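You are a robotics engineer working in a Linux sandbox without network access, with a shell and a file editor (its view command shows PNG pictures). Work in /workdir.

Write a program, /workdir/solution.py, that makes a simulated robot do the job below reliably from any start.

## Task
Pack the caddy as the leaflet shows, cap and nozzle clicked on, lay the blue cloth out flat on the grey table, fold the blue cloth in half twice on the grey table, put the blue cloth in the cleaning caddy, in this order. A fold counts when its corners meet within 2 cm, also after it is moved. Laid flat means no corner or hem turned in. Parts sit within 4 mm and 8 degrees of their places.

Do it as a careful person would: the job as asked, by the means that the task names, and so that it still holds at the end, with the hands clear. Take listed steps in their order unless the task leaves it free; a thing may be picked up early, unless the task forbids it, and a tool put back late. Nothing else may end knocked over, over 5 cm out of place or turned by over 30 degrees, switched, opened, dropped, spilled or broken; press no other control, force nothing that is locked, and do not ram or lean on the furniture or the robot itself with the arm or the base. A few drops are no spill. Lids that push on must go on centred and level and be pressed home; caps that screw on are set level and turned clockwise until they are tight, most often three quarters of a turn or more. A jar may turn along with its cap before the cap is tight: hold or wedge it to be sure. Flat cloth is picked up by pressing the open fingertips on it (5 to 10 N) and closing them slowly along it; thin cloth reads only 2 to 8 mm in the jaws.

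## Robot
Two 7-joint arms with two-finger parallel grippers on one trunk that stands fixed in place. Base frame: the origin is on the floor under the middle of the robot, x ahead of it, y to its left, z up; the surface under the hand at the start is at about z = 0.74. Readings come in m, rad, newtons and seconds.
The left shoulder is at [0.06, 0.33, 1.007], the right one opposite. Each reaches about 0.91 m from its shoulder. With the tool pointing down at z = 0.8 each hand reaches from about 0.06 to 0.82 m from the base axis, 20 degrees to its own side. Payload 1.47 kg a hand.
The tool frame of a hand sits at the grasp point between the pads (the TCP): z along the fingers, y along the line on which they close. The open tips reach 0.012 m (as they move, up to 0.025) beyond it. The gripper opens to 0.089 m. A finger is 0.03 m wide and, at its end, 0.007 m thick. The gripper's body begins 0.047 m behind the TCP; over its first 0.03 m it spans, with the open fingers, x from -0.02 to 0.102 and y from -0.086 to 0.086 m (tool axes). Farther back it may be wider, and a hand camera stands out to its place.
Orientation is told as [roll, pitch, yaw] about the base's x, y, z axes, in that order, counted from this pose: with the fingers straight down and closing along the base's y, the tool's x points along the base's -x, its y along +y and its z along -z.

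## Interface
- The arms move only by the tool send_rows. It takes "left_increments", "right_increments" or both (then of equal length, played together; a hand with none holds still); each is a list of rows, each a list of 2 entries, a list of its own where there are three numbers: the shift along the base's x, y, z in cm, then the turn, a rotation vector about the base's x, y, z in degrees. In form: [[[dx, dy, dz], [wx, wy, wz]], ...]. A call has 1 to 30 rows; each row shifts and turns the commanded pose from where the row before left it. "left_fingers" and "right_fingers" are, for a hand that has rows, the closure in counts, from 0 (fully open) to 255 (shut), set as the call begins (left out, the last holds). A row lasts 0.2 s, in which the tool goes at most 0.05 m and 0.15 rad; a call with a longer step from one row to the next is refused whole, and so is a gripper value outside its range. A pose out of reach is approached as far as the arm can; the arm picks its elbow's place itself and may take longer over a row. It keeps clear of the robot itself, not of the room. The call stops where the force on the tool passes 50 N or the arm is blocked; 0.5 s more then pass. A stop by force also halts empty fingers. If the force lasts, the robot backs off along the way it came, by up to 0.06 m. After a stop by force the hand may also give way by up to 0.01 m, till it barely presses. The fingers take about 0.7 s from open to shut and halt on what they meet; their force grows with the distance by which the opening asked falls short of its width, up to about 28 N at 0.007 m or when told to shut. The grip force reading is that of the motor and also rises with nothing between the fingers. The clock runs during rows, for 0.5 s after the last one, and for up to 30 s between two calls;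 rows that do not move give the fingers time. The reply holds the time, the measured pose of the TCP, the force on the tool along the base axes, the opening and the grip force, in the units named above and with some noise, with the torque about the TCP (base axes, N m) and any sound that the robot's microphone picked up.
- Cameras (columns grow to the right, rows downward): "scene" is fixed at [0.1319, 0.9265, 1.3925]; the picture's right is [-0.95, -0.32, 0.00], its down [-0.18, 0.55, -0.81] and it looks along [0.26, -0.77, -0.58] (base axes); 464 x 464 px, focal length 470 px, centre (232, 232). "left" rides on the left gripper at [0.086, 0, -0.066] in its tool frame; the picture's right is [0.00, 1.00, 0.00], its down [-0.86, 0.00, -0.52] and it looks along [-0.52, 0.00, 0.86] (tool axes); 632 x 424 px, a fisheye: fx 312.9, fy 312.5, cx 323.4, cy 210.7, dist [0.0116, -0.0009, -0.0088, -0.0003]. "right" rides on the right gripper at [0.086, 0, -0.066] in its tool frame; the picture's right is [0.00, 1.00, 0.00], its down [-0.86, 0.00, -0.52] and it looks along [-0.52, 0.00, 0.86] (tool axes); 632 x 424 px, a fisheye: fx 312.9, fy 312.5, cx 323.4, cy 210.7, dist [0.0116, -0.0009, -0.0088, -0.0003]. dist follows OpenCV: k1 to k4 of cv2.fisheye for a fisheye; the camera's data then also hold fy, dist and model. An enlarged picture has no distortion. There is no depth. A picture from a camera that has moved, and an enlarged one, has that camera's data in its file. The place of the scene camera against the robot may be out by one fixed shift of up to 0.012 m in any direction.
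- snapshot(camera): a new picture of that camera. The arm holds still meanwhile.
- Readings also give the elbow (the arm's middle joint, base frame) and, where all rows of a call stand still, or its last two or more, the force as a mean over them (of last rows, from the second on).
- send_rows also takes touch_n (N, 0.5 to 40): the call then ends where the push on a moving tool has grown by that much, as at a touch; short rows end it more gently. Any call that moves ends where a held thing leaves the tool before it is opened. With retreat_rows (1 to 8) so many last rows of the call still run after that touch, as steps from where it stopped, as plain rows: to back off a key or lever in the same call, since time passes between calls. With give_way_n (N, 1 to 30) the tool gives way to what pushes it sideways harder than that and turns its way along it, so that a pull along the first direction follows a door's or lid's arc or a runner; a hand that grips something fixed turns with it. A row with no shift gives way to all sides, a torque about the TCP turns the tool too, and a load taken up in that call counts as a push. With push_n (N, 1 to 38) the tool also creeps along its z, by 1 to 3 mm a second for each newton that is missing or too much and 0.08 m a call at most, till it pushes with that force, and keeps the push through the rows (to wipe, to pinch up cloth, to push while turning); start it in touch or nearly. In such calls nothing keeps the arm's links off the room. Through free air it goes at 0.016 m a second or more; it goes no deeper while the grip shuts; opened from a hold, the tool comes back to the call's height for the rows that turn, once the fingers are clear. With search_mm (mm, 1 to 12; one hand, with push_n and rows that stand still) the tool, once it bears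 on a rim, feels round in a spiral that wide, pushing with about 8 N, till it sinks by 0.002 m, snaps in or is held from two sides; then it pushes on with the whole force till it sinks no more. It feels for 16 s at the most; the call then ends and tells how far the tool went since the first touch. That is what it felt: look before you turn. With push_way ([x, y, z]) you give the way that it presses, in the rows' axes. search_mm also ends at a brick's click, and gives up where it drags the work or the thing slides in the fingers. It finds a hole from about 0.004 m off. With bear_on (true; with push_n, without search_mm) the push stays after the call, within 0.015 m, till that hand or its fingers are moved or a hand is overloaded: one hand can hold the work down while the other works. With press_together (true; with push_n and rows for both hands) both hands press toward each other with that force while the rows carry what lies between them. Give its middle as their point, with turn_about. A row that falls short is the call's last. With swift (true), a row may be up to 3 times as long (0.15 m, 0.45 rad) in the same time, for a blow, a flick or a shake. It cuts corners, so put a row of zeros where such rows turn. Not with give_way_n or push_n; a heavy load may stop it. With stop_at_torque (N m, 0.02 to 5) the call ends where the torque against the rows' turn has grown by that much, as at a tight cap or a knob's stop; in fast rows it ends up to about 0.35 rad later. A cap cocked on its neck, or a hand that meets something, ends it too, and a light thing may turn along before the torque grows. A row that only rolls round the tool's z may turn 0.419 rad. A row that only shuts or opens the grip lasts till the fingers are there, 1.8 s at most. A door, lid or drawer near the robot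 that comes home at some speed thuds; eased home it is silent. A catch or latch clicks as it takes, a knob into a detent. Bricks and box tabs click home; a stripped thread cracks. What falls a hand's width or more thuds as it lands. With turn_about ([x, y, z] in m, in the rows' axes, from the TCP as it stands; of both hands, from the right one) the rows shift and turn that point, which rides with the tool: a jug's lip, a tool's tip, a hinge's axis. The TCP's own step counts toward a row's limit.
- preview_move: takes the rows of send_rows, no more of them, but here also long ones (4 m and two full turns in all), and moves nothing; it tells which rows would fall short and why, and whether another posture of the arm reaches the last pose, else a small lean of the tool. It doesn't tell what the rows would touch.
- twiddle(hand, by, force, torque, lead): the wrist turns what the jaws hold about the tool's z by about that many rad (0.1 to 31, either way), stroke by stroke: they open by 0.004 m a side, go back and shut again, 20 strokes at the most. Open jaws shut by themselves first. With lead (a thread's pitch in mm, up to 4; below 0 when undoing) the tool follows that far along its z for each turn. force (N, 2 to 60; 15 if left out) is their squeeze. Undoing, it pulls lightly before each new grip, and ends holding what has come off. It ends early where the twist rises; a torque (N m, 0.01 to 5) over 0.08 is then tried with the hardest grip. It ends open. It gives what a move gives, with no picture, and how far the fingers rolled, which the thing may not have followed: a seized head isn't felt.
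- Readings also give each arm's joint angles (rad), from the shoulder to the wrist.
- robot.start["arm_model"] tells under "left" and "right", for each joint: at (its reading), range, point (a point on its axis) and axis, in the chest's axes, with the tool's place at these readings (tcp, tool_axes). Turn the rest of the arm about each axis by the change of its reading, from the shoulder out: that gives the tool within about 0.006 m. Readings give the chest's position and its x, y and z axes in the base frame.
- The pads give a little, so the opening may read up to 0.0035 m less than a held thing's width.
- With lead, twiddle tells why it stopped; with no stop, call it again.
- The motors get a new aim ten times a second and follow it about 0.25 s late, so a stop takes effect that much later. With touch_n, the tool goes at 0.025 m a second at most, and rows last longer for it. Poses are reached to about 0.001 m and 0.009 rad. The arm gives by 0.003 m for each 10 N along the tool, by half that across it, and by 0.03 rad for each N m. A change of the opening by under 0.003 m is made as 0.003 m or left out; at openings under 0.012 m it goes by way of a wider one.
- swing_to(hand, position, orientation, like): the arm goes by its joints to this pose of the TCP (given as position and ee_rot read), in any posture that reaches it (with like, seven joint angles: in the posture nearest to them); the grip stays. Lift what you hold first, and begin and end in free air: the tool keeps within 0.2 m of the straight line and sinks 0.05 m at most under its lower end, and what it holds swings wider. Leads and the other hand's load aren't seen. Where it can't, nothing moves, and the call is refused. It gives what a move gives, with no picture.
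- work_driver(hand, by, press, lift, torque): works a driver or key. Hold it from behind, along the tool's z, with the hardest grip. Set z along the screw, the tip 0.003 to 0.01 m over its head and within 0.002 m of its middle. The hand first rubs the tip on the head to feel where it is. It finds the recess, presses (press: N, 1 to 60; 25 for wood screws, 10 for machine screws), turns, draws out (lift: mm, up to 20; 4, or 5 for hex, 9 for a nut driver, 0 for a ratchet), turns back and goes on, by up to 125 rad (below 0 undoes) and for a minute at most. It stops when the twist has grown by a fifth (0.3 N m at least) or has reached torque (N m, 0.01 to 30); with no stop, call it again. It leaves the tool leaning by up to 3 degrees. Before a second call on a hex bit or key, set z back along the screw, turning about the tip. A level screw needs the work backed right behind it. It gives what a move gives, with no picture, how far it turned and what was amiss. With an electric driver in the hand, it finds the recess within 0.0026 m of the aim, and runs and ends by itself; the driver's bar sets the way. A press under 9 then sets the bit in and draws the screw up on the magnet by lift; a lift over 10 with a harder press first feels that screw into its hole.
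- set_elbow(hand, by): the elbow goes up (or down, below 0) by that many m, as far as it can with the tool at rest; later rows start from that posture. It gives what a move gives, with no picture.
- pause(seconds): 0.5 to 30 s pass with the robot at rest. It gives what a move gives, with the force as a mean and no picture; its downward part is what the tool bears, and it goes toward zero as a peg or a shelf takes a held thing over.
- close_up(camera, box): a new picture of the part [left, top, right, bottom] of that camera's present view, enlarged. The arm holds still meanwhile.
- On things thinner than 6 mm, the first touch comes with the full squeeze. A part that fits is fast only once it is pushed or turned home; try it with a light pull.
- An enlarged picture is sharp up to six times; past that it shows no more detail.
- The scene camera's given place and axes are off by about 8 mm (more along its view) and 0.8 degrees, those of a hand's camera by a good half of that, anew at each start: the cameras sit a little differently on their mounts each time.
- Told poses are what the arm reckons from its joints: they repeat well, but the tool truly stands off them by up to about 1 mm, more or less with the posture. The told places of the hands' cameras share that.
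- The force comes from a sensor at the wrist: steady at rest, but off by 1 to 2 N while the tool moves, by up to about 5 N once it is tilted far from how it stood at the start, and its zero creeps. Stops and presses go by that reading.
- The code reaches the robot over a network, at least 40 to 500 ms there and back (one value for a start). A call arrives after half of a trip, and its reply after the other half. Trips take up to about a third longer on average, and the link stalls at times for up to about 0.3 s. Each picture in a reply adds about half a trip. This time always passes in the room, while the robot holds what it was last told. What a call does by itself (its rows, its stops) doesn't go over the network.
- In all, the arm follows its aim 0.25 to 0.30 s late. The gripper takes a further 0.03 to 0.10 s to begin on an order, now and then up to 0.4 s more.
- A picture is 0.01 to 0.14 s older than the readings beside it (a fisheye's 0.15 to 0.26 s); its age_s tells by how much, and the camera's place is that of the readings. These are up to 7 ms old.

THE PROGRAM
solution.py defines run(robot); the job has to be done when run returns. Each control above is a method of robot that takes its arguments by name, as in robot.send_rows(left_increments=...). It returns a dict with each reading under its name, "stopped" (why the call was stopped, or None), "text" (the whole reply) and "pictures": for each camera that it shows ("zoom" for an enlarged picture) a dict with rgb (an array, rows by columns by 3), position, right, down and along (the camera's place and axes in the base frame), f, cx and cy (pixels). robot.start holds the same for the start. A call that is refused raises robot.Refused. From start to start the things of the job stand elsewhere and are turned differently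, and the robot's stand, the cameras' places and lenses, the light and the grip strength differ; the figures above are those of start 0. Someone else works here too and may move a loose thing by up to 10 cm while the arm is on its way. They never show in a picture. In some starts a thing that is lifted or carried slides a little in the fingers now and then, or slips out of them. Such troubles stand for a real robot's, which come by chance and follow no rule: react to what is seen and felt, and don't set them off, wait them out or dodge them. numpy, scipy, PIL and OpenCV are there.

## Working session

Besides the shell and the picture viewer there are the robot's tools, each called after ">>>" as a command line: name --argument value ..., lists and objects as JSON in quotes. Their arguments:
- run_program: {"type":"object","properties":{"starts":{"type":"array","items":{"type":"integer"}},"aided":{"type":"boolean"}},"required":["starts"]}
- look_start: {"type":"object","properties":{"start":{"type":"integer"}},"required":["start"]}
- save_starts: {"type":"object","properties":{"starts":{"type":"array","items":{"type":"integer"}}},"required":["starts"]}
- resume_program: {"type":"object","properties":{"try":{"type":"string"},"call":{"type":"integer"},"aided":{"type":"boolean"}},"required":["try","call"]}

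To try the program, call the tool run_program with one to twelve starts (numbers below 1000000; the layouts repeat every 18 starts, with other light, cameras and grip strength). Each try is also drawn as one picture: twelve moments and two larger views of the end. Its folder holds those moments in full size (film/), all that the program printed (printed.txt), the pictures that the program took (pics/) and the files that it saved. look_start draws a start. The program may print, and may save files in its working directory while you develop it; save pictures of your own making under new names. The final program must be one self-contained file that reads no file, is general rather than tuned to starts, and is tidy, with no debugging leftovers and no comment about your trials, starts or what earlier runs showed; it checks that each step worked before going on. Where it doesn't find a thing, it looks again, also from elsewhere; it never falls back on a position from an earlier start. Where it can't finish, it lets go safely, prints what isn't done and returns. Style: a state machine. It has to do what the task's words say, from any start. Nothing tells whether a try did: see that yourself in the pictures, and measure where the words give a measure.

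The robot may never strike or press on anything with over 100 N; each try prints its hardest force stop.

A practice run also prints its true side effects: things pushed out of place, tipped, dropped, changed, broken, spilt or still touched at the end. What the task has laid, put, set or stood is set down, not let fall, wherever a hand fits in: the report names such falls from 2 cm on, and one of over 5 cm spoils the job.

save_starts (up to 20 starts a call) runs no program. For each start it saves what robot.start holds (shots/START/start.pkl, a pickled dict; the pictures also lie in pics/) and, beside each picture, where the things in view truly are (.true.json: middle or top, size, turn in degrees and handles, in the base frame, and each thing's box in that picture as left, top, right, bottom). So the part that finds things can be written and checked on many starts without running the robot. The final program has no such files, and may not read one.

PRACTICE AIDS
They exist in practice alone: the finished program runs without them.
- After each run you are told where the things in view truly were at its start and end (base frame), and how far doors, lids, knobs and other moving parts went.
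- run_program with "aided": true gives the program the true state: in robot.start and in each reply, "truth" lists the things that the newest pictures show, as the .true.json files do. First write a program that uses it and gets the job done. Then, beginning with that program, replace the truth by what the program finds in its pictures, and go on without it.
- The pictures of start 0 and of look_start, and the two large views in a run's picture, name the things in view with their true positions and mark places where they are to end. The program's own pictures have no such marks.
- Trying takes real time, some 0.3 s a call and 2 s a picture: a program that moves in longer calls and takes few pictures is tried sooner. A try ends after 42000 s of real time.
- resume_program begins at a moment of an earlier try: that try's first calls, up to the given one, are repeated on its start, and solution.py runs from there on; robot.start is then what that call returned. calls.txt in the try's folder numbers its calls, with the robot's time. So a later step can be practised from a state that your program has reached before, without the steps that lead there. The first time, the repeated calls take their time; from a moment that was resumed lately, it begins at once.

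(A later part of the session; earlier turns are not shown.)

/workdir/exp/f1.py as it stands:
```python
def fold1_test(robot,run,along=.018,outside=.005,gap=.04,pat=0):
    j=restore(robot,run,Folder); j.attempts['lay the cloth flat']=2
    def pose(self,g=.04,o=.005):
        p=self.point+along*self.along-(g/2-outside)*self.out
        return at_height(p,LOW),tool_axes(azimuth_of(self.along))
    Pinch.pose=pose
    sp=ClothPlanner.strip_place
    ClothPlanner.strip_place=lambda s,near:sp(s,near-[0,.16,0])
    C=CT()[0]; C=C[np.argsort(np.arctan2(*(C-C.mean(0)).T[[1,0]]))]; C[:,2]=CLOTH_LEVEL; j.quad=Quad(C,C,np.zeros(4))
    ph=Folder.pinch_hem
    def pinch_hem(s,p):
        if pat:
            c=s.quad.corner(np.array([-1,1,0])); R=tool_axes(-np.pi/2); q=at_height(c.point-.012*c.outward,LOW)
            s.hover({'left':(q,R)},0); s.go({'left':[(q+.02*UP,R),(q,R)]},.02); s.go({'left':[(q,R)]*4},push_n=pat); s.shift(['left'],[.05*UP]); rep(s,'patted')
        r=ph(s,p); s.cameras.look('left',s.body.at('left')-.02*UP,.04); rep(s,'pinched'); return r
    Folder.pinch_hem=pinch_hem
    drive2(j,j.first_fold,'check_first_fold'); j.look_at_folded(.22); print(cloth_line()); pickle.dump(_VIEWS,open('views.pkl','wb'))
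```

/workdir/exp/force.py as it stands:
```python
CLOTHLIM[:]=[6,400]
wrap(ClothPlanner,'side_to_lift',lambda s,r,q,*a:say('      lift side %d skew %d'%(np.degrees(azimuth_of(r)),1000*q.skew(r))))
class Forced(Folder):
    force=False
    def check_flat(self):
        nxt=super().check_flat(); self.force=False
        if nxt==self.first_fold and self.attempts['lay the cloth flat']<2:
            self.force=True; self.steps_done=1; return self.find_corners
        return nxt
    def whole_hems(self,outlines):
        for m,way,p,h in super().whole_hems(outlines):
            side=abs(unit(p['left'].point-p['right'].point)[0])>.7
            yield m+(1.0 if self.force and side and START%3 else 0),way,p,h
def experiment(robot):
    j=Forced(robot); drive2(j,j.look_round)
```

>>> run_program --starts '[21,39,24,22,25,29,31,33,43,49,56,65]' --aided true

```text
start 21: the program ran to its end; ended at 493 s after 214 calls; force stops 0; side effects: none; picture: runs/049_start21/film.png
truly, at the start (base frame, m): cleaning caddy middle [0.467, -0.447, 0.755], turned 127.0 degrees; screen spray middle [0.473, 0.212, 0.811], turned 85.0 degrees; keyboard brush middle [0.42, 0.249, 0.802], turned -102.0 degrees; air blower middle [0.56, 0.236, 0.805], turned -67.0 degrees; spray cap middle [0.302, 0.248, 0.773], turned 34.0 degrees; blower nozzle middle [0.343, 0.19, 0.746], turned -178.0 degrees; blue cloth middle [0.359, -0.024, 0.76], its own corners [[0.404, 0.068, 0.741], [0.307, 0.009, 0.741], [0.276, -0.135, 0.741], [0.471, -0.032, 0.741]], 25% lying open; grey table top [0.595, -0.085, 0.74], turned 90.0 degrees; cleaning caddy top [0.496, -0.425, 0.745], turned 127.0 degrees; parts board middle [0.42, 0.249, 0.753], turned -102.0 degrees
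truly, at the end (base frame, m): cleaning caddy middle [0.467, -0.447, 0.755], turned 127.0 degrees; screen spray middle [0.422, -0.585, 0.798], turned -4.0 degrees; keyboard brush middle [0.372, -0.518, 0.802], turned 168.0 degrees; air blower middle [0.323, -0.449, 0.792], turned 173.0 degrees; spray cap middle [0.422, -0.585, 0.843], turned -66.0 degrees; blower nozzle middle [0.323, -0.449, 0.853], turned 0.0 degrees; blue cloth middle [0.519, -0.42, 0.749], its own corners [[0.633, -0.456, 0.749], [0.635, -0.45, 0.756], [0.633, -0.445, 0.758], [0.63, -0.454, 0.746]], 27% lying open; grey table top [0.595, -0.085, 0.74], turned 90.0 degrees; cleaning caddy top [0.496, -0.425, 0.745], turned 127.0 degrees; blue plug middle [0.482, -0.88, 0.746], turned 0.0 degrees
5 packed 5 done t=493 open 0.27 top 21 SPREAD xy 11 3d 15 [[0, -5, 3], [2, 1, 10],

start 39: the program ran to its end; ended at 525 s after 214 calls; force stops 0; side effects: none; picture: runs/049_start39/film.png
truly, at the start (base frame, m): cleaning caddy middle [0.467, -0.447, 0.755], turned 127.0 degrees; screen spray middle [0.473, 0.212, 0.811], turned 85.0 degrees; keyboard brush middle [0.42, 0.249, 0.802], turned -102.0 degrees; air blower middle [0.56, 0.236, 0.805], turned -67.0 degrees; spray cap middle [0.302, 0.248, 0.773], turned 34.0 degrees; blower nozzle middle [0.343, 0.19, 0.746], turned -178.0 degrees; blue cloth middle [0.359, -0.024, 0.76], its own corners [[0.404, 0.068, 0.741], [0.307, 0.009, 0.741], [0.276, -0.134, 0.741], [0.471, -0.032, 0.741]], 25% lying open; grey table top [0.595, -0.085, 0.74], turned 90.0 degrees; cleaning caddy top [0.496, -0.425, 0.745], turned 127.0 degrees; parts board middle [0.42, 0.249, 0.753], turned -102.0 degrees
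truly, at the end (base frame, m): cleaning caddy middle [0.467, -0.446, 0.755], turned 127.0 degrees; screen spray middle [0.423, -0.584, 0.798], turned -6.0 degrees; keyboard brush middle [0.372, -0.516, 0.802], turned 168.0 degrees; air blower middle [0.322, -0.449, 0.792], turned 173.0 degrees; spray cap middle [0.423, -0.584, 0.843], turned -71.0 degrees; blower nozzle middle [0.323, -0.449, 0.853], turned 1.0 degrees; blue cloth middle [0.53, -0.422, 0.749], its own corners [[0.649, -0.448, 0.75], [0.643, -0.445, 0.759], [0.641, -0.437, 0.76], [0.644, -0.436, 0.746]], 27% lying open; grey table top [0.595, -0.085, 0.74], turned 90.0 degrees; cleaning caddy top [0.496, -0.425, 0.745], turned 127.0 degrees; blue plug middle [0.482, -0.879, 0.746], turned 0.0 degrees
5 packed 5 done t=525 open 0.27 top 22 SPREAD xy 13 3d 16 [[5, -7, 4], [-1, -4, 13

start 24: the program ran to its end; ended at 666 s after 308 calls; force stops 0; side effects: none; picture: runs/049_start24/film.png
truly, at the start (base frame, m): cleaning caddy middle [0.459, -0.435, 0.755], turned -161.0 degrees; screen spray middle [0.577, 0.344, 0.811], turned 51.0 degrees; keyboard brush middle [0.483, 0.288, 0.802], turned -76.0 degrees; air blower middle [0.633, 0.223, 0.766], turned -168.0 degrees; spray cap middle [0.352, 0.328, 0.754], turned -169.0 degrees; blower nozzle middle [0.532, 0.311, 0.764], turned 124.0 degrees; blue cloth middle [0.413, -0.066, 0.761], its own corners [[0.434, 0.034, 0.741], [0.351, -0.059, 0.741], [0.374, -0.185, 0.741], [0.496, -0.016, 0.741]], 25% lying open; grey table top [0.595, -0.085, 0.74], turned 90.0 degrees; cleaning caddy top [0.447, -0.401, 0.745], turned -161.0 degrees; parts board middle [0.483, 0.288, 0.753], turned -76.0 degrees
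truly, at the end (base frame, m): cleaning caddy middle [0.462, -0.433, 0.755], turned -160.0 degrees; screen spray middle [0.582, -0.516, 0.798], turned -38.0 degrees; keyboard brush middle [0.502, -0.543, 0.802], turned 48.0 degrees; air blower middle [0.422, -0.572, 0.792], turned 10.0 degrees; spray cap middle [0.582, -0.516, 0.843], turned 86.0 degrees; blower nozzle middle [0.422, -0.572, 0.853], turned -58.0 degrees; blue cloth middle [0.472, 0.003, 0.741], its own corners [[0.651, 0.182, 0.741], [0.294, 0.178, 0.741], [0.294, -0.178, 0.741], [0.617, -0.139, 0.741]], 100% lying open; grey table top [0.595, -0.085, 0.74], turned 90.0 degrees; cleaning caddy top [0.45, -0.399, 0.745], turned -160.0 degrees; parts board middle [0.483, 0.288, 0.753], turned -76.0 degrees
truly, parts that move: cardboard file low wall top turns from 90 (shut) to 0 (open) degrees: -0 at the start, -0 to -0 on the way, -0 at the end; cardboard file low inner wall turns from 90 (shut) to 0 (open) degrees: -0 at the start, -0 to -0 on the way, -0 at the end
GIVEUP dev limit
5 packed 1 done t=663 open 1.00 top 7 C [[651, 182, 1], [294, 178, 1], [294, -178,

start 22: the program ran to its end; ended at 587 s after 261 calls; force stops 0; side effects: none; picture: runs/049_start22/film.png
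truly, at the start (base frame, m): cleaning caddy middle [0.435, -0.289, 0.755], turned 151.0 degrees; screen spray middle [0.458, 0.396, 0.811], turned -94.0 degrees; keyboard brush middle [0.396, 0.401, 0.802], turned -94.0 degrees; air blower middle [0.52, 0.287, 0.766], turned 3.0 degrees; spray cap middle [0.224, 0.464, 0.754], turned -156.0 degrees; blower nozzle middle [0.409, 0.352, 0.746], turned -78.0 degrees; blue cloth middle [0.41, 0.029, 0.763], its own corners [[0.447, 0.132, 0.741], [0.374, 0.061, 0.741], [0.345, -0.113, 0.741], [0.52, 0.069, 0.742]], 26% lying open; grey table top [0.595, 0.015, 0.74], turned 90.0 degrees; cleaning caddy top [0.452, -0.257, 0.745], turned 151.0 degrees; parts board middle [0.396, 0.401, 0.753], turned -94.0 degrees; caddy leaflet middle [0.852, 0.034, 0.873], turned -94.0 degrees
truly, at the end (base frame, m): cleaning caddy middle [0.435, -0.289, 0.755], turned 152.0 degrees; screen spray middle [0.454, -0.433, 0.798], turned 132.0 degrees; keyboard brush middle [0.378, -0.392, 0.802], turned -94.0 degrees; air blower middle [0.304, -0.352, 0.792], turned 41.0 degrees; spray cap middle [0.454, -0.433, 0.843], turned -11.0 degrees; blower nozzle middle [0.306, -0.352, 0.854], turned 124.0 degrees; blue cloth middle [0.475, -0.248, 0.748], its own corners [[0.591, -0.228, 0.748], [0.592, -0.23, 0.754], [0.585, -0.225, 0.757], [0.592, -0.227, 0.746]], 27% lying open; grey table top [0.595, 0.015, 0.74], turned 90.0 degrees; cleaning caddy top [0.452, -0.257, 0.745], turned 152.0 degrees; parts board middle [0.399, 0.424, 0.753], turned -96.0 degrees; blue plug middle [0.482, -0.779, 0.746], turned 0.0 degrees; blue plug middle [0.534, -0.787, 0.746], turned 0.0 degrees
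truly, parts that move: cardboard file low wall top turns from 90 (shut) to 0 (open) degrees: -0 at the start, -0 to -0 on the way, -0 at the end
5 packed 5 done t=587 open 0.27 top 22 SPREAD xy 8 3d 13 [[1, -1, 2], [2, -3, 8],

start 25: the program ran to its end; ended at 515 s after 241 calls; force stops 0; side effects: none; picture: runs/049_start25/film.png
truly, at the start (base frame, m): cleaning caddy middle [0.426, -0.499, 0.755], turned 35.0 degrees; screen spray middle [0.435, 0.359, 0.811], turned 170.0 degrees; keyboard brush middle [0.53, 0.314, 0.802], turned -101.0 degrees; air blower middle [0.678, 0.253, 0.805], turned 65.0 degrees; spray cap middle [0.376, 0.33, 0.773], turned -13.0 degrees; blower nozzle middle [0.601, 0.265, 0.764], turned 72.0 degrees; blue cloth middle [0.484, -0.026, 0.759], its own corners [[0.514, 0.082, 0.741], [0.456, -0.024, 0.741], [0.409, -0.156, 0.741], [0.592, 0.017, 0.744]], 27% lying open; grey table top [0.595, -0.085, 0.74], turned 90.0 degrees; cleaning caddy top [0.447, -0.529, 0.745], turned 35.0 degrees; parts board middle [0.53, 0.314, 0.753], turned -101.0 degrees
truly, at the end (base frame, m): cleaning caddy middle [0.427, -0.501, 0.755], turned 35.0 degrees; screen spray middle [0.29, -0.453, 0.798], turned 140.0 degrees; keyboard brush middle [0.36, -0.405, 0.802], turned -132.0 degrees; air blower middle [0.43, -0.357, 0.792], turned 24.0 degrees; spray cap middle [0.29, -0.453, 0.843], turned -154.0 degrees; blower nozzle middle [0.43, -0.357, 0.853], turned -11.0 degrees; blue cloth middle [0.478, -0.546, 0.749], its own corners [[0.587, -0.572, 0.769], [0.585, -0.574, 0.771], [0.586, -0.57, 0.768], [0.587, -0.572, 0.758]], 26% lying open; grey table top [0.595, -0.085, 0.74], turned 90.0 degrees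; cleaning caddy top [0.447, -0.531, 0.745], turned 35.0 degrees; blue plug middle [0.482, -0.879, 0.746], turned 0.0 degrees
truly, parts that move: cardboard file low inner wall turns from 90 (shut) to 0 (open) degrees: -0 at the start, -0 to -0 on the way, -0 at the end
5 packed 5 done t=515 open 0.26 top 31 SPREAD xy 4 3d 13 [[1, 0, 11], [-1, -2, 13]

start 29: the program ran to its end; ended at 593 s after 282 calls; force stops 0; side effects: none; picture: runs/049_start29/film.png
truly, at the start (base frame, m): cleaning caddy middle [0.45, -0.466, 0.755], turned -26.0 degrees; screen spray middle [0.576, 0.209, 0.758], turned 9.0 degrees; keyboard brush middle [0.425, 0.297, 0.802], turned -81.0 degrees; air blower middle [0.523, 0.431, 0.766], turned 2.0 degrees; spray cap middle [0.256, 0.221, 0.754], turned -57.0 degrees; blower nozzle middle [0.334, 0.277, 0.764], turned 93.0 degrees; blue cloth middle [0.369, -0.01, 0.761], its own corners [[0.395, 0.085, 0.741], [0.307, 0.003, 0.741], [0.332, -0.136, 0.741], [0.456, 0.043, 0.741]], 25% lying open; grey table top [0.595, -0.085, 0.74], turned 90.0 degrees; cleaning caddy top [0.434, -0.498, 0.745], turned -26.0 degrees; parts board middle [0.425, 0.297, 0.753], turned -81.0 degrees; caddy leaflet middle [0.858, -0.063, 0.873], turned -94.0 degrees
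truly, at the end (base frame, m): cleaning caddy middle [0.45, -0.466, 0.755], turned -26.0 degrees; screen spray middle [0.426, -0.323, 0.798], turned 45.0 degrees; keyboard brush middle [0.501, -0.359, 0.802], turned -111.0 degrees; air blower middle [0.579, -0.398, 0.792], turned -60.0 degrees; spray cap middle [0.426, -0.323, 0.843], turned -74.0 degrees; blower nozzle middle [0.578, -0.398, 0.854], turned -123.0 degrees; blue cloth middle [0.427, -0.528, 0.75], its own corners [[0.453, -0.625, 0.771], [0.464, -0.639, 0.752], [0.465, -0.639, 0.766], [0.448, -0.631, 0.772]], 26% lying open; grey table top [0.595, -0.085, 0.74], turned 90.0 degrees; cleaning caddy top [0.434, -0.498, 0.745], turned -26.0 degrees; blue plug middle [0.482, -0.879, 0.746], turned 0.0 degrees
truly, parts that move: cardboard file first side turns from 90 (shut) to 0 (open) degrees: -0 at the start, -0 to -0 on the way, -0 at the end; cardboard file second side turns from 90 (shut) to 0 (open) degrees: -0 at the start, -0 to -0 on the way, -0 at the end; cardboard file second side low ear turns from 90 (shut) to 0 (open) degrees: 0 at the start, 0 to 0 on the way, 0 at the end
5 packed 5 done t=593 open 0.26 top 41 SPREAD xy 18 3d 26 [[-5, 8, 19], [7, -6, 0]

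start 31: the program ran to its end; ended at 533 s after 235 calls; force stops 0; side effects: none; picture: runs/049_start31/film.png
truly, at the start (base frame, m): cleaning caddy middle [0.453, -0.346, 0.755], turned 119.0 degrees; screen spray middle [0.36, 0.147, 0.759], turned 4.0 degrees; keyboard brush middle [0.382, 0.275, 0.802], turned -84.0 degrees; air blower middle [0.533, 0.298, 0.805], turned -96.0 degrees; spray cap middle [0.454, 0.306, 0.773], turned -95.0 degrees; blower nozzle middle [0.348, 0.271, 0.764], turned 99.0 degrees; blue cloth middle [0.392, -0.056, 0.763], its own corners [[0.403, 0.055, 0.741], [0.338, -0.037, 0.741], [0.352, -0.171, 0.741], [0.481, 0.006, 0.741]], 23% lying open; grey table top [0.595, -0.085, 0.74], turned 90.0 degrees; cleaning caddy top [0.484, -0.329, 0.745], turned 119.0 degrees; parts board middle [0.382, 0.275, 0.753], turned -84.0 degrees
truly, at the end (base frame, m): cleaning caddy middle [0.453, -0.347, 0.755], turned 119.0 degrees; screen spray middle [0.391, -0.478, 0.798], turned 176.0 degrees; keyboard brush middle [0.35, -0.404, 0.802], turned -39.0 degrees; air blower middle [0.309, -0.33, 0.792], turned -140.0 degrees; spray cap middle [0.391, -0.478, 0.843], turned 154.0 degrees; blower nozzle middle [0.309, -0.33, 0.853], turned 29.0 degrees; blue cloth middle [0.494, -0.34, 0.749], its own corners [[0.603, -0.387, 0.751], [0.603, -0.394, 0.758], [0.601, -0.389, 0.758], [0.603, -0.385, 0.746]], 26% lying open; grey table top [0.595, -0.085, 0.74], turned 90.0 degrees; cleaning caddy top [0.484, -0.329, 0.745], turned 119.0 degrees; blue plug middle [0.482, -0.879, 0.746], turned 0.0 degrees
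5 packed 5 done t=533 open 0.26 top 23 SPREAD xy 9 3d 15 [[0, 2, 5], [0, -5, 12],

start 33: the program ran to its end; ended at 579 s after 229 calls; force stops 1, the hardest at 50 N; side effects: none; picture: runs/049_start33/film.png
truly, at the start (base frame, m): cleaning caddy middle [0.44, -0.427, 0.755], turned -82.0 degrees; screen spray middle [0.369, 0.281, 0.811], turned -76.0 degrees; keyboard brush middle [0.488, 0.251, 0.802], turned -96.0 degrees; air blower middle [0.643, 0.229, 0.805], turned 50.0 degrees; spray cap middle [0.438, 0.325, 0.754], turned 174.0 degrees; blower nozzle middle [0.42, 0.223, 0.764], turned -133.0 degrees; blue cloth middle [0.462, 0.008, 0.76], its own corners [[0.506, 0.095, 0.741], [0.416, 0.042, 0.741], [0.382, -0.106, 0.741], [0.585, 0.013, 0.744]], 27% lying open; grey table top [0.595, -0.085, 0.74], turned 90.0 degrees; cleaning caddy top [0.404, -0.432, 0.745], turned -82.0 degrees; parts board middle [0.488, 0.251, 0.753], turned -96.0 degrees
truly, at the end (base frame, m): cleaning caddy middle [0.44, -0.415, 0.755], turned -82.0 degrees; screen spray middle [0.545, -0.314, 0.798], turned -134.0 degrees; keyboard brush middle [0.557, -0.398, 0.802], turned -141.0 degrees; air blower middle [0.569, -0.484, 0.792], turned 49.0 degrees; spray cap middle [0.545, -0.314, 0.843], turned 71.0 degrees; blower nozzle middle [0.569, -0.484, 0.853], turned -104.0 degrees; blue cloth middle [0.384, -0.408, 0.749], its own corners [[0.303, -0.323, 0.749], [0.301, -0.322, 0.757], [0.301, -0.327, 0.761], [0.302, -0.324, 0.746]], 25% lying open; grey table top [0.595, -0.085, 0.74], turned 90.0 degrees; cleaning caddy top [0.405, -0.42, 0.745], turned -82.0 degrees; blue plug middle [0.482, -0.879, 0.746], turned 0.0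 degrees
truly, parts that move: cardboard file low inner wall turns from 90 (shut) to 0 (open) degrees: -0 at the start, -0 to -0 on the way, -0 at the end
5 packed 5 done t=579 open 0.25 top 24 SPREAD xy 5 3d 15 [[1, 1, 3], [-1, 2, 11],

start 43: the program ran to its end; ended at 463 s after 220 calls; force stops 0; side effects: none; picture: runs/049_start43/film.png
truly, at the start (base frame, m): cleaning caddy middle [0.426, -0.499, 0.755], turned 35.0 degrees; screen spray middle [0.435, 0.359, 0.811], turned 170.0 degrees; keyboard brush middle [0.53, 0.314, 0.802], turned -101.0 degrees; air blower middle [0.678, 0.253, 0.805], turned 65.0 degrees; spray cap middle [0.376, 0.33, 0.773], turned -13.0 degrees; blower nozzle middle [0.601, 0.265, 0.764], turned 72.0 degrees; blue cloth middle [0.484, -0.026, 0.759], its own corners [[0.514, 0.082, 0.741], [0.456, -0.024, 0.741], [0.409, -0.156, 0.741], [0.592, 0.017, 0.744]], 27% lying open; grey table top [0.595, -0.085, 0.74], turned 90.0 degrees; cleaning caddy top [0.447, -0.529, 0.745], turned 35.0 degrees; parts board middle [0.53, 0.314, 0.753], turned -101.0 degrees
truly, at the end (base frame, m): cleaning caddy middle [0.426, -0.499, 0.755], turned 35.0 degrees; screen spray middle [0.289, -0.451, 0.798], turned 140.0 degrees; keyboard brush middle [0.359, -0.402, 0.802], turned -131.0 degrees; air blower middle [0.429, -0.353, 0.792], turned 34.0 degrees; spray cap middle [0.289, -0.451, 0.843], turned -73.0 degrees; blower nozzle middle [0.429, -0.353, 0.853], turned 74.0 degrees; blue cloth middle [0.466, -0.551, 0.749], its own corners [[0.584, -0.571, 0.752], [0.583, -0.57, 0.756], [0.579, -0.57, 0.757], [0.581, -0.57, 0.746]], 26% lying open; grey table top [0.595, -0.085, 0.74], turned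 90.0 degrees; cleaning caddy top [0.447, -0.529, 0.745], turned 35.0 degrees; blue plug middle [0.482, -0.879, 0.746], turned 0.0 degrees
truly, parts that move: cardboard file low inner wall turns from 90 (shut) to 0 (open) degrees: -0 at the start, -0 to -0 on the way, -0 at the end
5 packed 5 done t=463 open 0.26 top 20 SPREAD xy 5 3d 11 [[2, -1, 6], [1, 0, 10],

start 49: the program ran to its end; ended at 552 s after 220 calls; force stops 0; side effects: none; picture: runs/049_start49/film.png
truly, at the start (base frame, m): cleaning caddy middle [0.453, -0.346, 0.755], turned 119.0 degrees; screen spray middle [0.36, 0.147, 0.759], turned 4.0 degrees; keyboard brush middle [0.382, 0.275, 0.802], turned -84.0 degrees; air blower middle [0.533, 0.298, 0.805], turned -96.0 degrees; spray cap middle [0.454, 0.306, 0.773], turned -95.0 degrees; blower nozzle middle [0.348, 0.271, 0.764], turned 99.0 degrees; blue cloth middle [0.392, -0.056, 0.763], its own corners [[0.403, 0.055, 0.741], [0.338, -0.037, 0.741], [0.352, -0.171, 0.741], [0.481, 0.006, 0.741]], 23% lying open; grey table top [0.595, -0.085, 0.74], turned 90.0 degrees; cleaning caddy top [0.484, -0.329, 0.745], turned 119.0 degrees; parts board middle [0.382, 0.275, 0.753], turned -84.0 degrees
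truly, at the end (base frame, m): cleaning caddy middle [0.459, -0.342, 0.755], turned 119.0 degrees; screen spray middle [0.396, -0.473, 0.798], turned 169.0 degrees; keyboard brush middle [0.356, -0.4, 0.802], turned -39.0 degrees; air blower middle [0.315, -0.324, 0.792], turned -144.0 degrees; spray cap middle [0.396, -0.473, 0.843], turned -176.0 degrees; blower nozzle middle [0.315, -0.324, 0.853], turned 29.0 degrees; blue cloth middle [0.515, -0.333, 0.748], its own corners [[0.63, -0.369, 0.748], [0.626, -0.369, 0.758], [0.623, -0.364, 0.761], [0.63, -0.364, 0.746]], 27% lying open; grey table top [0.595, -0.085, 0.74], turned 90.0 degrees; cleaning caddy top [0.491, -0.325, 0.745], turned 119.0 degrees; blue plug middle [0.482, -0.879, 0.746], turned 0.0 degrees
truly, parts that move: cardboard file first side tall ear turns from 90 (shut) to 0 (open) degrees: 0 at the start, 0 to 0 on the way, 0 at the end; cardboard file first side turns from 90 (shut) to 0 (open) degrees: -0 at the start, -0 to -0 on the way, -0 at the end; cardboard file tall outer wall turns from 90 (shut) to 0 (open) degrees: 0 at the start, 0 to 0 on the way, 0 at the end; cardboard file first side low ear turns from 90 (shut) to 0 (open) degrees: 0 at the start, 0 to 0 on the way, 0 at the end; cardboard file second side tall ear turns from 90 (shut) to 0 (open) degrees: 0 at the start, 0 to 0 on the way, 0 at the end; cardboard file low outer wall turns from 90 (shut) to 0 (open) degrees: 0 at the start, 0 to 0 on the way, 0 at the end; cardboard file low wall top turns from 90 (shut) to 0 (open) degrees: -0 at the start, -0 to -0 on the way, -0 at the end; cardboard file low inner wall turns from 90 (shut) to 0 (open) degrees: -0 at the start, -0 to -0 on the way, -0 at the end
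5 packed 5 done t=552 open 0.27 top 21 SPREAD xy 8 3d 16 [[3, -3, 2], [-1, -3, 12]

start 56: the program ran to its end; ended at 516 s after 240 calls; force stops 0; side effects: none; picture: runs/049_start56/film.png
truly, at the start (base frame, m): cleaning caddy middle [0.472, -0.366, 0.755], turned 159.0 degrees; screen spray middle [0.449, 0.275, 0.811], turned -51.0 degrees; keyboard brush middle [0.394, 0.294, 0.802], turned -82.0 degrees; air blower middle [0.515, 0.429, 0.766], turned -172.0 degrees; spray cap middle [0.215, 0.195, 0.755], turned 109.0 degrees; blower nozzle middle [0.335, 0.322, 0.764], turned 75.0 degrees; blue cloth middle [0.444, -0.023, 0.762], its own corners [[0.472, 0.076, 0.741], [0.383, -0.019, 0.741], [0.402, -0.145, 0.741], [0.524, 0.034, 0.741]], 24% lying open; grey table top [0.595, -0.085, 0.74], turned 90.0 degrees; cleaning caddy top [0.485, -0.333, 0.745], turned 159.0 degrees; parts board middle [0.394, 0.294, 0.753], turned -82.0 degrees
truly, at the end (base frame, m): cleaning caddy middle [0.473, -0.366, 0.755], turned 159.0 degrees; screen spray middle [0.51, -0.507, 0.798], turned -110.0 degrees; keyboard brush middle [0.431, -0.476, 0.802], turned -141.0 degrees; air blower middle [0.352, -0.445, 0.792], turned 8.0 degrees; spray cap middle [0.51, -0.507, 0.843], turned 122.0 degrees; blower nozzle middle [0.352, -0.445, 0.853], turned 57.0 degrees; blue cloth middle [0.517, -0.324, 0.749], its own corners [[0.626, -0.277, 0.746], [0.627, -0.284, 0.755], [0.626, -0.283, 0.756], [0.62, -0.272, 0.746]], 27% lying open; grey table top [0.595, -0.085, 0.74], turned 90.0 degrees; cleaning caddy top [0.486, -0.332, 0.745], turned 159.0 degrees; blue plug middle [0.482, -0.879, 0.746], turned 0.0 degrees
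truly, parts that move: light switch rocker turns from -7 (shut) to 7 (open) degrees: 7 at the start, 7 to 7 on the way, 7 at the end
5 packed 5 done t=516 open 0.27 top 24 SPREAD xy 13 3d 16 [[1, 2, 0], [2, -5, 9],

start 65: the program ran to its end; ended at 612 s after 246 calls; force stops 0; side effects: none; picture: runs/049_start65/film.png
truly, at the start (base frame, m): cleaning caddy middle [0.45, -0.466, 0.755], turned -26.0 degrees; screen spray middle [0.576, 0.209, 0.758], turned 9.0 degrees; keyboard brush middle [0.425, 0.297, 0.802], turned -81.0 degrees; air blower middle [0.523, 0.431, 0.766], turned 2.0 degrees; spray cap middle [0.256, 0.221, 0.754], turned -57.0 degrees; blower nozzle middle [0.334, 0.277, 0.764], turned 93.0 degrees; blue cloth middle [0.369, -0.01, 0.761], its own corners [[0.395, 0.085, 0.741], [0.307, 0.003, 0.741], [0.332, -0.136, 0.741], [0.456, 0.043, 0.741]], 25% lying open; grey table top [0.595, -0.085, 0.74], turned 90.0 degrees; cleaning caddy top [0.434, -0.498, 0.745], turned -26.0 degrees; parts board middle [0.425, 0.297, 0.753], turned -81.0 degrees
truly, at the end (base frame, m): cleaning caddy middle [0.45, -0.466, 0.755], turned -27.0 degrees; screen spray middle [0.43, -0.323, 0.798], turned 47.0 degrees; keyboard brush middle [0.505, -0.361, 0.802], turned -110.0 degrees; air blower middle [0.581, -0.4, 0.792], turned -62.0 degrees; spray cap middle [0.43, -0.323, 0.843], turned -95.0 degrees; blower nozzle middle [0.581, -0.4, 0.853], turned -91.0 degrees; blue cloth middle [0.425, -0.523, 0.748], its own corners [[0.463, -0.638, 0.747], [0.458, -0.635, 0.753], [0.462, -0.63, 0.76], [0.462, -0.638, 0.746]], 27% lying open; grey table top [0.595, -0.085, 0.74], turned 90.0 degrees; cleaning caddy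 top [0.434, -0.498, 0.745], turned -27.0 degrees; blue plug middle [0.482, -0.879, 0.746], turned 0.0 degrees
truly, parts that move: light switch rocker turns from -7 (shut) to 7 (open) degrees: 7 at the start, 7 to 7 on the way, 7 at the end
5 packed 5 done t=612 open 0.27 top 21 SPREAD xy 8 3d 16 [[2, -3, 1], [-3, 0, 7],
```

```bash
cd /workdir; python t/sq.py 049; python t/f1.py 049; grep -h "lift side" runs/049*/log.txt | tr -s ' \n' ' '
```

```text
21(L3) | t274 fc P+ flat.84 fc W- flat.00 F1 h c1(4,2) F2 c2(8/13) edge take(7/13) stow end(11/15) t485
22(L4) noz.find_2 noz.make_1 noz.press1 | t365 fc P+ flat.86 fc W- flat.98 F1 h c1(3,3) F2 c2(7/12) edge take(7/12) stow end(8/13) t580
24(L6) cap.press1 | t439 fc P+ flat.78 fc W- flat.99 fc W- flat.00 fc W- flat.00 fc W- flat.00 fc W- flat.00 fc W- GIVEUP dev limit t663
25(L7) | t300 fc W+ flat.98 fc W- fc W+ flat.97 F1 h c1(6,8) F2 c2(9/13) edge take(8/11) stow end(4/13) t509
29(L11) | t325 fc P+ flat.97 fc W- fc W- fc W- fc W- fc P+ flat.98 F1 h c1(3,8) F2 c2(24/28) edge take(16/29) stow end(18/26) t587
31(L13) | t320 fc W+ flat.98 fc W- flat.00 F1 h c1(14,5) F2 c2(13/19) edge take(13/18) stow end(9/15) t524
33(L15) cap.press1 | t326 fc W+ flat.98 fc W- flat.00 F1 h c1(5,8) F2 c2(7/15) edge take(7/15) stow end(5/15) t572
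39(L3) | t283 fc P+ flat.98 fc W+ flat.99 F1 h c1(13,5) F2 c2(13/22) edge take(14/24) stow end(13/16) t516
43(L7) | t235 fc W+ flat.97 fc W- fc W- flat.00 F1 h c1(7,9) F2 c2(8/13) edge take(8/14) stow end(5/11) t457
49(L13) | t324 fc W+ flat.99 fc W+ flat.00 F1 h c1(3,11) F2 c2(7/18) edge take(7/19) stow end(8/16) t544
56(L2) cap.press1 | t294 fc P+ flat.98 fc W- flat.00 F1 h c1(3,10) F2 c2(6/15) edge take(7/15) stow end(13/16) t508
65(L11) | t361 fc P+ flat.97 fc W- flat.00 F1 h c1(4,8) F2 c2(8/15) edge take(7/15) stow end(8/16) t605
04921 lays 2 W- held C0 C1 shear  17 apart 311 z 81 81 | out,along L   2   3 R   0   1 | c2 ('8', '13') [178 356 176 359] dents [1 1 1 3] tips [4 3 2 4]
04922 lays 2 W- held C0 C1 shear  11 apart 308 z 81 82 | out,along L   2   1 R   1   2 | c2 ('7', '12') [177 354 176 357] dents [2 1 1 2] tips [4 3 3 2]
04925 lays 3 W+ held C0 C1 shear  12 apart 306 z 81 83 | out,along L   1   5 R  -2   7 | c2 ('9', '13') [178 356 176 358] dents [1 1 1 2] tips [4 2 1 3]
04929 lays 6 P+ held C1 C2 shear -12 apart 316 z 1 80 | out,along L  -2  -1 R  -3   8 | c2 ('24', '28') [173 354 177 355] dents [ 1 10 1 5] tips [ 9 12 3 4]
04931 lays 2 W- held C0 C1 shear  15 apart 312 z 81 80 | out,along L   3  11 R   0   4 | c2 ('13', '19') [177 359 176 356] dents [0 1 2 3] tips [4 3 2 2]
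04933 lays 2 W- held C0 C1 shear   7 apart 310 z 81 82 | out,along L  -1   4 R  -7   1 | c2 ('7', '15') [178 358 176 357] dents [1 2 3 2] tips [3 5 4 4]
04939 lays 2 W+ held C0 C1 shear  21 apart 306 z 81 81 | out,along L   1  13 R  -4   2 | c2 ('13', '22') [358 178 354 176] dents [3 1 3 2] tips [6 5 5 2]
04943 lays 3 W- held C3 C0 shear -14 apart 314 z 19 80 | out,along L  -8   2 R   7   0 | c2 ('8', '13') [178 356 176 356] dents [1 1 4 5] tips [10 3 5 4]
04956 lays 2 W- held C3 C0 shear -12 apart 315 z 7 79 | out,along L  -9   2 R  -1   3 | c2 ('6', '15') [355 175 357 177] dents [4 1 4 4] tips [7 5 6 3]
04965 lays 2 W- held C3 C0 shear -16 apart 313 z 16 80 | out,along L  -4   6 R   2   3 | c2 ('8', '15') [175 357 178 356] dents [1 1 1 3] tips [4 1 2 4]
 lift side -179 skew 1 lift side 178 skew 9 lift side -179 skew 8 lift side -88 skew 15 lift side -173 skew 4 lift side 174 skew 5 lift side 169 skew 12 lift side -88 skew 5 lift side -84 skew 4 lift side -88 skew 5 lift side -88 skew 8 
```

```bash
cd /workdir && sed -n '/AFTER_PACKING/,$p' runs/049_start24/log.txt | grep "CHECK_FLAT\|choose\|quad\|pinch" | cut -c1-190; echo; grep -B6 -A8 "50 N\|STOP.*passed" runs/049_start33/log.txt | cut -c1-230 | head -30; echo; sed -n '/CHECK_SECOND_FOLD/,$p' runs/049_start29/log.txt | grep -v "slab\|holds" | cut -c1-200 | tail -14
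```

```text
      choose take_hem [('r', 'C2[-1  0] s0.66', ''), ('l', '-- s0.50', 'P')] out 0 [460   0] #194 top 0.40/1 -- C2; 0.40/1 -- C2; 0.39/1 -- C2;
      pinch right C2[1 1] s0.15 #196
      pinch left -- s-0.31 #202
#209 t=479 real=877 CHECK_FLAT gaps 49.9 49.9 apart 233 open 0.78 top 49 C [[405, 154, 1], [294, -122, 1], [638, -173, 1], [611, 110, 1]]
      quad len [317 282 361 306] dents [18  6  6 10] tips [15 21  8 14] ['--', '--', 'C1[-5 -5]', 'C2[ 8 -6]'] #212
      choose take_hem [('l', 'C1[0 1] s0.50', ''), ('r', 'C2[-3  1] s0.49', '')] out -180 [470   0] #217 top 0.79/-1 C1 C2; 0.73/1 C2 C1; 0.46/1 -- C1;
      pinch left C1[0 1] s0.29 #219
      pinch right C2[1 1] s0.30 #220
#227 t=516 real=1014 CHECK_FLAT gaps 50.4 50.4 apart 313 open 0.99 top 7 C [[649, 182, 1], [294, 175, 1], [294, -170, 1], [613, -136, 1]]
      quad len [354 353 353 351] dents [ 2  2  6 35] tips [ 3  4  8 37] ['C0[-2  1]', 'C1[-1  2]', 'C2[-2 -7]', '--'] #230
      choose take_hem [('l', 'C1[-1  0] s0.54', ''), ('r', 'C2[-1  0] s0.36', '')] out -180 [470   0] #235 top 1.23/-1 C1 C2; 0.97/1 C1 C0; 0.53/1 -- C0;
      pinch left C1[0 1] s-0.57 #237
      pinch right C2[ 1 -1] s-0.16 #238
#245 t=550 real=1155 CHECK_FLAT gaps 50.4 49.7 apart 313 open 1.00 top 7 C [[650, 179, 1], [296, 175, 1], [293, -173, 1], [614, -140, 1]]
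      quad len [355 355 355 352] dents [ 1  1  4 35] tips [ 3  3  6 36] ['C0[-1  0]', 'C1[-1  1]', 'C2[-1 -5]', '--'] #248
      choose take_hem [('l', 'C1[0 0] s0.41', ''), ('r', 'C2[-1  0] s0.48', '')] out -180 [470   0] #253 top 1.26/-1 C1 C2; 0.81/1 C1 C0; 0.54/1 C0 --;
      pinch left C1[0 2] s-0.74 #255
      pinch right C2[ 0 -1] s-0.01 #256
#263 t=585 real=1303 CHECK_FLAT gaps 49.9 50.4 apart 315 open 1.00 top 8 C [[651, 180, 1], [298, 176, 1], [294, -174, 1], [615, -139, 1]]
      quad len [354 355 355 352] dents [ 1  2 34  1] tips [ 2  4  4 36] ['C0[-2 -1]', 'C1[-3  1]', 'C2[-1 -3]', '--'] #266
      choose take_hem [('l', 'C1[-1  0] s0.39', ''), ('r', 'C2[-1  0] s0.41', '')] out -180 [470   0] #271 top 1.22/-1 C1 C2; 0.78/1 C1 C0; 0.55/1 -- C0;
      pinch left C1[0 2] s-0.93 #273
      pinch right C2[ 0 -1] s-0.17 #274
#281 t=620 real=1448 CHECK_FLAT gaps 50.4 49.7 apart 321 open 1.00 top 8 C [[638, 155, 1], [283, 172, 1], [259, -177, 1], [580, -164, 1]]
      quad len [353 352 353 355] dents [ 2  2 33  2] tips [ 3  2  2 36] ['C0[-1  1]', 'C1[1 1]', 'C2[ 0 -2]', '--'] #284
      choose take_hem [('l', 'C1[0 0] s0.61', ''), ('r', 'C2[-2  0] s0.60', '')] out -180 [470   0] #289 top 1.51/-1 C1 C2; 1.06/1 C1 C0; 0.53/1 -- C0;
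      pinch left C1[0 2] s-0.33 #291
      pinch right C2[-1 -1] s0.09 #292
#299 t=654 real=1576 CHECK_FLAT gaps 49.9 49.9 apart 321 open 1.00 top 7 C [[651, 182, 1], [294, 178, 1], [294, -178, 1], [617, -139, 1]]
      quad len [354 355 355 352] dents [ 1  0 34  1] tips [ 2  2  1 36] ['C0[-2 -1]', 'C1[1 0]', 'C2[1 1]', '--'] #302
      choose take_hem [('l', 'C1[0 0] s0.57', ''), ('r', 'C2[-1  2] s0.58', '')] out -180 [470   0] #307 top 1.52/-1 C1 C2; 1.02/1 C1 C0; 0.54/1 -- C0;

      change_posture left [ 0.5245 -0.2353  1.0202] [ 0.785  0.442  0.024  1.696  2.04   0.545 -2.258]
#74 t=205.8 real=341 AIM_PART cap | l [ 0.5251 -0.2359  0.9106] gap 27.5
      held nominal cap s1.00 [ 0.5293 -0.2518  0.9019] t0.4 ERR[ 1.3 -3.8 -4.1] T4 | fit cap s0.39 [ 0.5289 -0.2506  0.9014] t0.5 ERR[ 0.9 -2.6 -4.6] T4 d_tool [-0.8  0.  -1.1] dang 0.1
#75 t=205.8 real=343 SEAT_PART cap | l [ 0.5251 -0.2359  0.9106] gap 27.5
   #77 send_rows STOP stopped in row 10 (left hand): the force on the tool changed by as much as was asked; the commanded pose now l
      down 9.0 F [-0.7  0.8 -0.3]
   #78 send_rows STOP stopped in row 6 (left hand): the force on the tool passed its limit at 50 N (the readings are from after the 
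      press 37 {} z 0.8469 F [-0.9  0.4  0. ] gap 27.5 False [0.545, -0.313, 0.845]
#80 t=217.2 real=364 CHECK_SEAT cap | l [ 0.5267 -0.2401  0.8714] gap 47.5
      seated True cap s0.57 [ 0.5446 -0.3145  0.8438] t0.0 ERR[-0.4 -0.5 -0.2] T0 off [-0.8 -1.4  2.7]
#82 t=218.7 real=367 NOTE_PACKED cap | l [ 0.5268 -0.2401  0.8716] gap 88.7
#82 t=218.7 real=367 PRESS_HOME cap | l [ 0.5268 -0.2401  0.8716] gap 88.7
      press 18 {} z 0.8621 F [-6.5 -0.4 19.4] gap 28.0 False [0.549, -0.314, 0.844]
      press 2 {} z 0.8625 F [-0.9 -0.1  2.7] gap 28.0 False [0.547, -0.314, 0.844]
   #99 send_rows STOP stopped in row 10 (right hand): the force on the tool changed by as much as was asked; the commanded pose now 

      quad len [173 175 180 181] dents [1 2 1 1] tips [3 3 3 1] ['--', '--', 'C2[-4 -2]', '--'] #248
#248 t=525 real=1209 PUSH_TO_EDGE gaps 88.5 88.8 apart 523 open 0.26 top 36 SPREAD xy 24 3d 28 [[2, 1, 25], [0, -1, 0], [-10, -9, 1], [7, 8, 17]] at [308 -13 741]
      overhang [208 -10] expected [205  -8] tip [ 0  8 -1] C [[221, 6, 763], [218, 3, 741], [208, -5, 741], [213, 11, 745]] #254
      overhang [184  -6] expected [181  -5] tip [0 6 1] C [[196, 11, 763], [193, 7, 741], [184, -1, 741], [187, 15, 745]] #256
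      overhang [184  -6] expected [181  -6] tip [0 5 0] C [[195, 11, 764], [191, 7, 741], [184, -3, 740], [185, 15, 746]] #258
      overhang [180  -5] expected [181  -5] tip [0 6 0] C [[191, 12, 765], [187, 8, 740], [184, -1, 740], [181, 15, 746]] #260
#260 t=545 real=1281 TAKE_FOLDED gaps 88.5 80.1 apart 161 open 0.25 top 36 SPREAD xy 16 3d 29 [[5, 3, 25], [1, -1, 0], [-2, -10, 0], [-5, 6, 6]] at [186   8 740]
#268 t=558 real=1397 HOIST_FOLDED gaps 88.5 3.9 apart 163 open 0.21 top 105 SPREAD xy 16 3d 22 [[0, 2, 14], [7, 0, 0], [-2, -9, 13], [-4, 7, 18]] at [226  24 828]
#270 t=564 real=1450 STOW_FOLDED gaps 88.5 3.9 apart 331 open 0.11 top 423 SPREAD xy 16 3d 23 [[2, 2, 14], [-1, 0, 0], [-1, -9, 16], [1, 7, 22]] at [ 313   24 1141]
      stow way -71 own [ 1. -1.] cam 18 ease 0.27
      confirm True 0.85 [ 0.4485 -0.464   0.769 ] [0.45, -0.466, 0.755]
#276 t=582 real=1587 CHECK_STOWED gaps 88.5 35.3 apart 971 open 0.26 top 41 SPREAD xy 18 3d 26 [[-5, 8, 19], [7, -6, 0], [8, -6, 14], [-10, 2, 20]] at [ 458 -634  752]
      change_posture right [ 0.3745 -0.4962  1.0194] [-0.565 -0.66  -0.021  2.566  0.222  0.953 -0.688]
#280 t=587 real=1594 FINISH gaps 88.5 88.8 apart 828 open 0.26 top 41 SPREAD xy 18 3d 26 [[-5, 8, 19], [7, -6, 0], [8, -6, 14], [-10, 2, 20]] at [ 458 -634  752]
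```

```bash
cd /workdir; ls; wc -l src/*.py; cat mkp.sh; ls runs | tail -20
```

```text
__pycache__
exp
lc.sh
lg.sh
mk.sh
mkp.sh
mkx.sh
mont.py
pics
runs
s2.sh
s3.sh
shots
solution.py
src
src_045
src_047
src_048
src_0800
src_1130
src_1600
start0
summ.sh
t
tab.py
v
   265 src/a_base.py
   247 src/a_old.py
   225 src/b_sight.py
   438 src/c_parts.py
    14 src/camx.py
   141 src/d_room.py
    40 src/dev.py
    51 src/dev2.py
   183 src/e_plan.py
   414 src/f_cloth.py
   531 src/g_pack.py
   472 src/h_fold.py
    11 src/i_run.py
    57 src/xlib.py
  3089 total
#!/bin/bash
cd /workdir; cat src/a_base.py src/b_*.py src/c_parts.py src/d_room.py src/e_*.py src/f_*.py src/g_*.py src/h_*.py src/i_run.py src/dev.py src/dev2.py "$@" 2>/dev/null > solution.py; python3 -m py_compile solution.py
048_start77
048_start78
048_start80
048_start82
048_start84
048_start86
048_start88
048_start89
049_start21
049_start22
049_start24
049_start25
049_start29
049_start31
049_start33
049_start39
049_start43
049_start49
049_start56
049_start65
```

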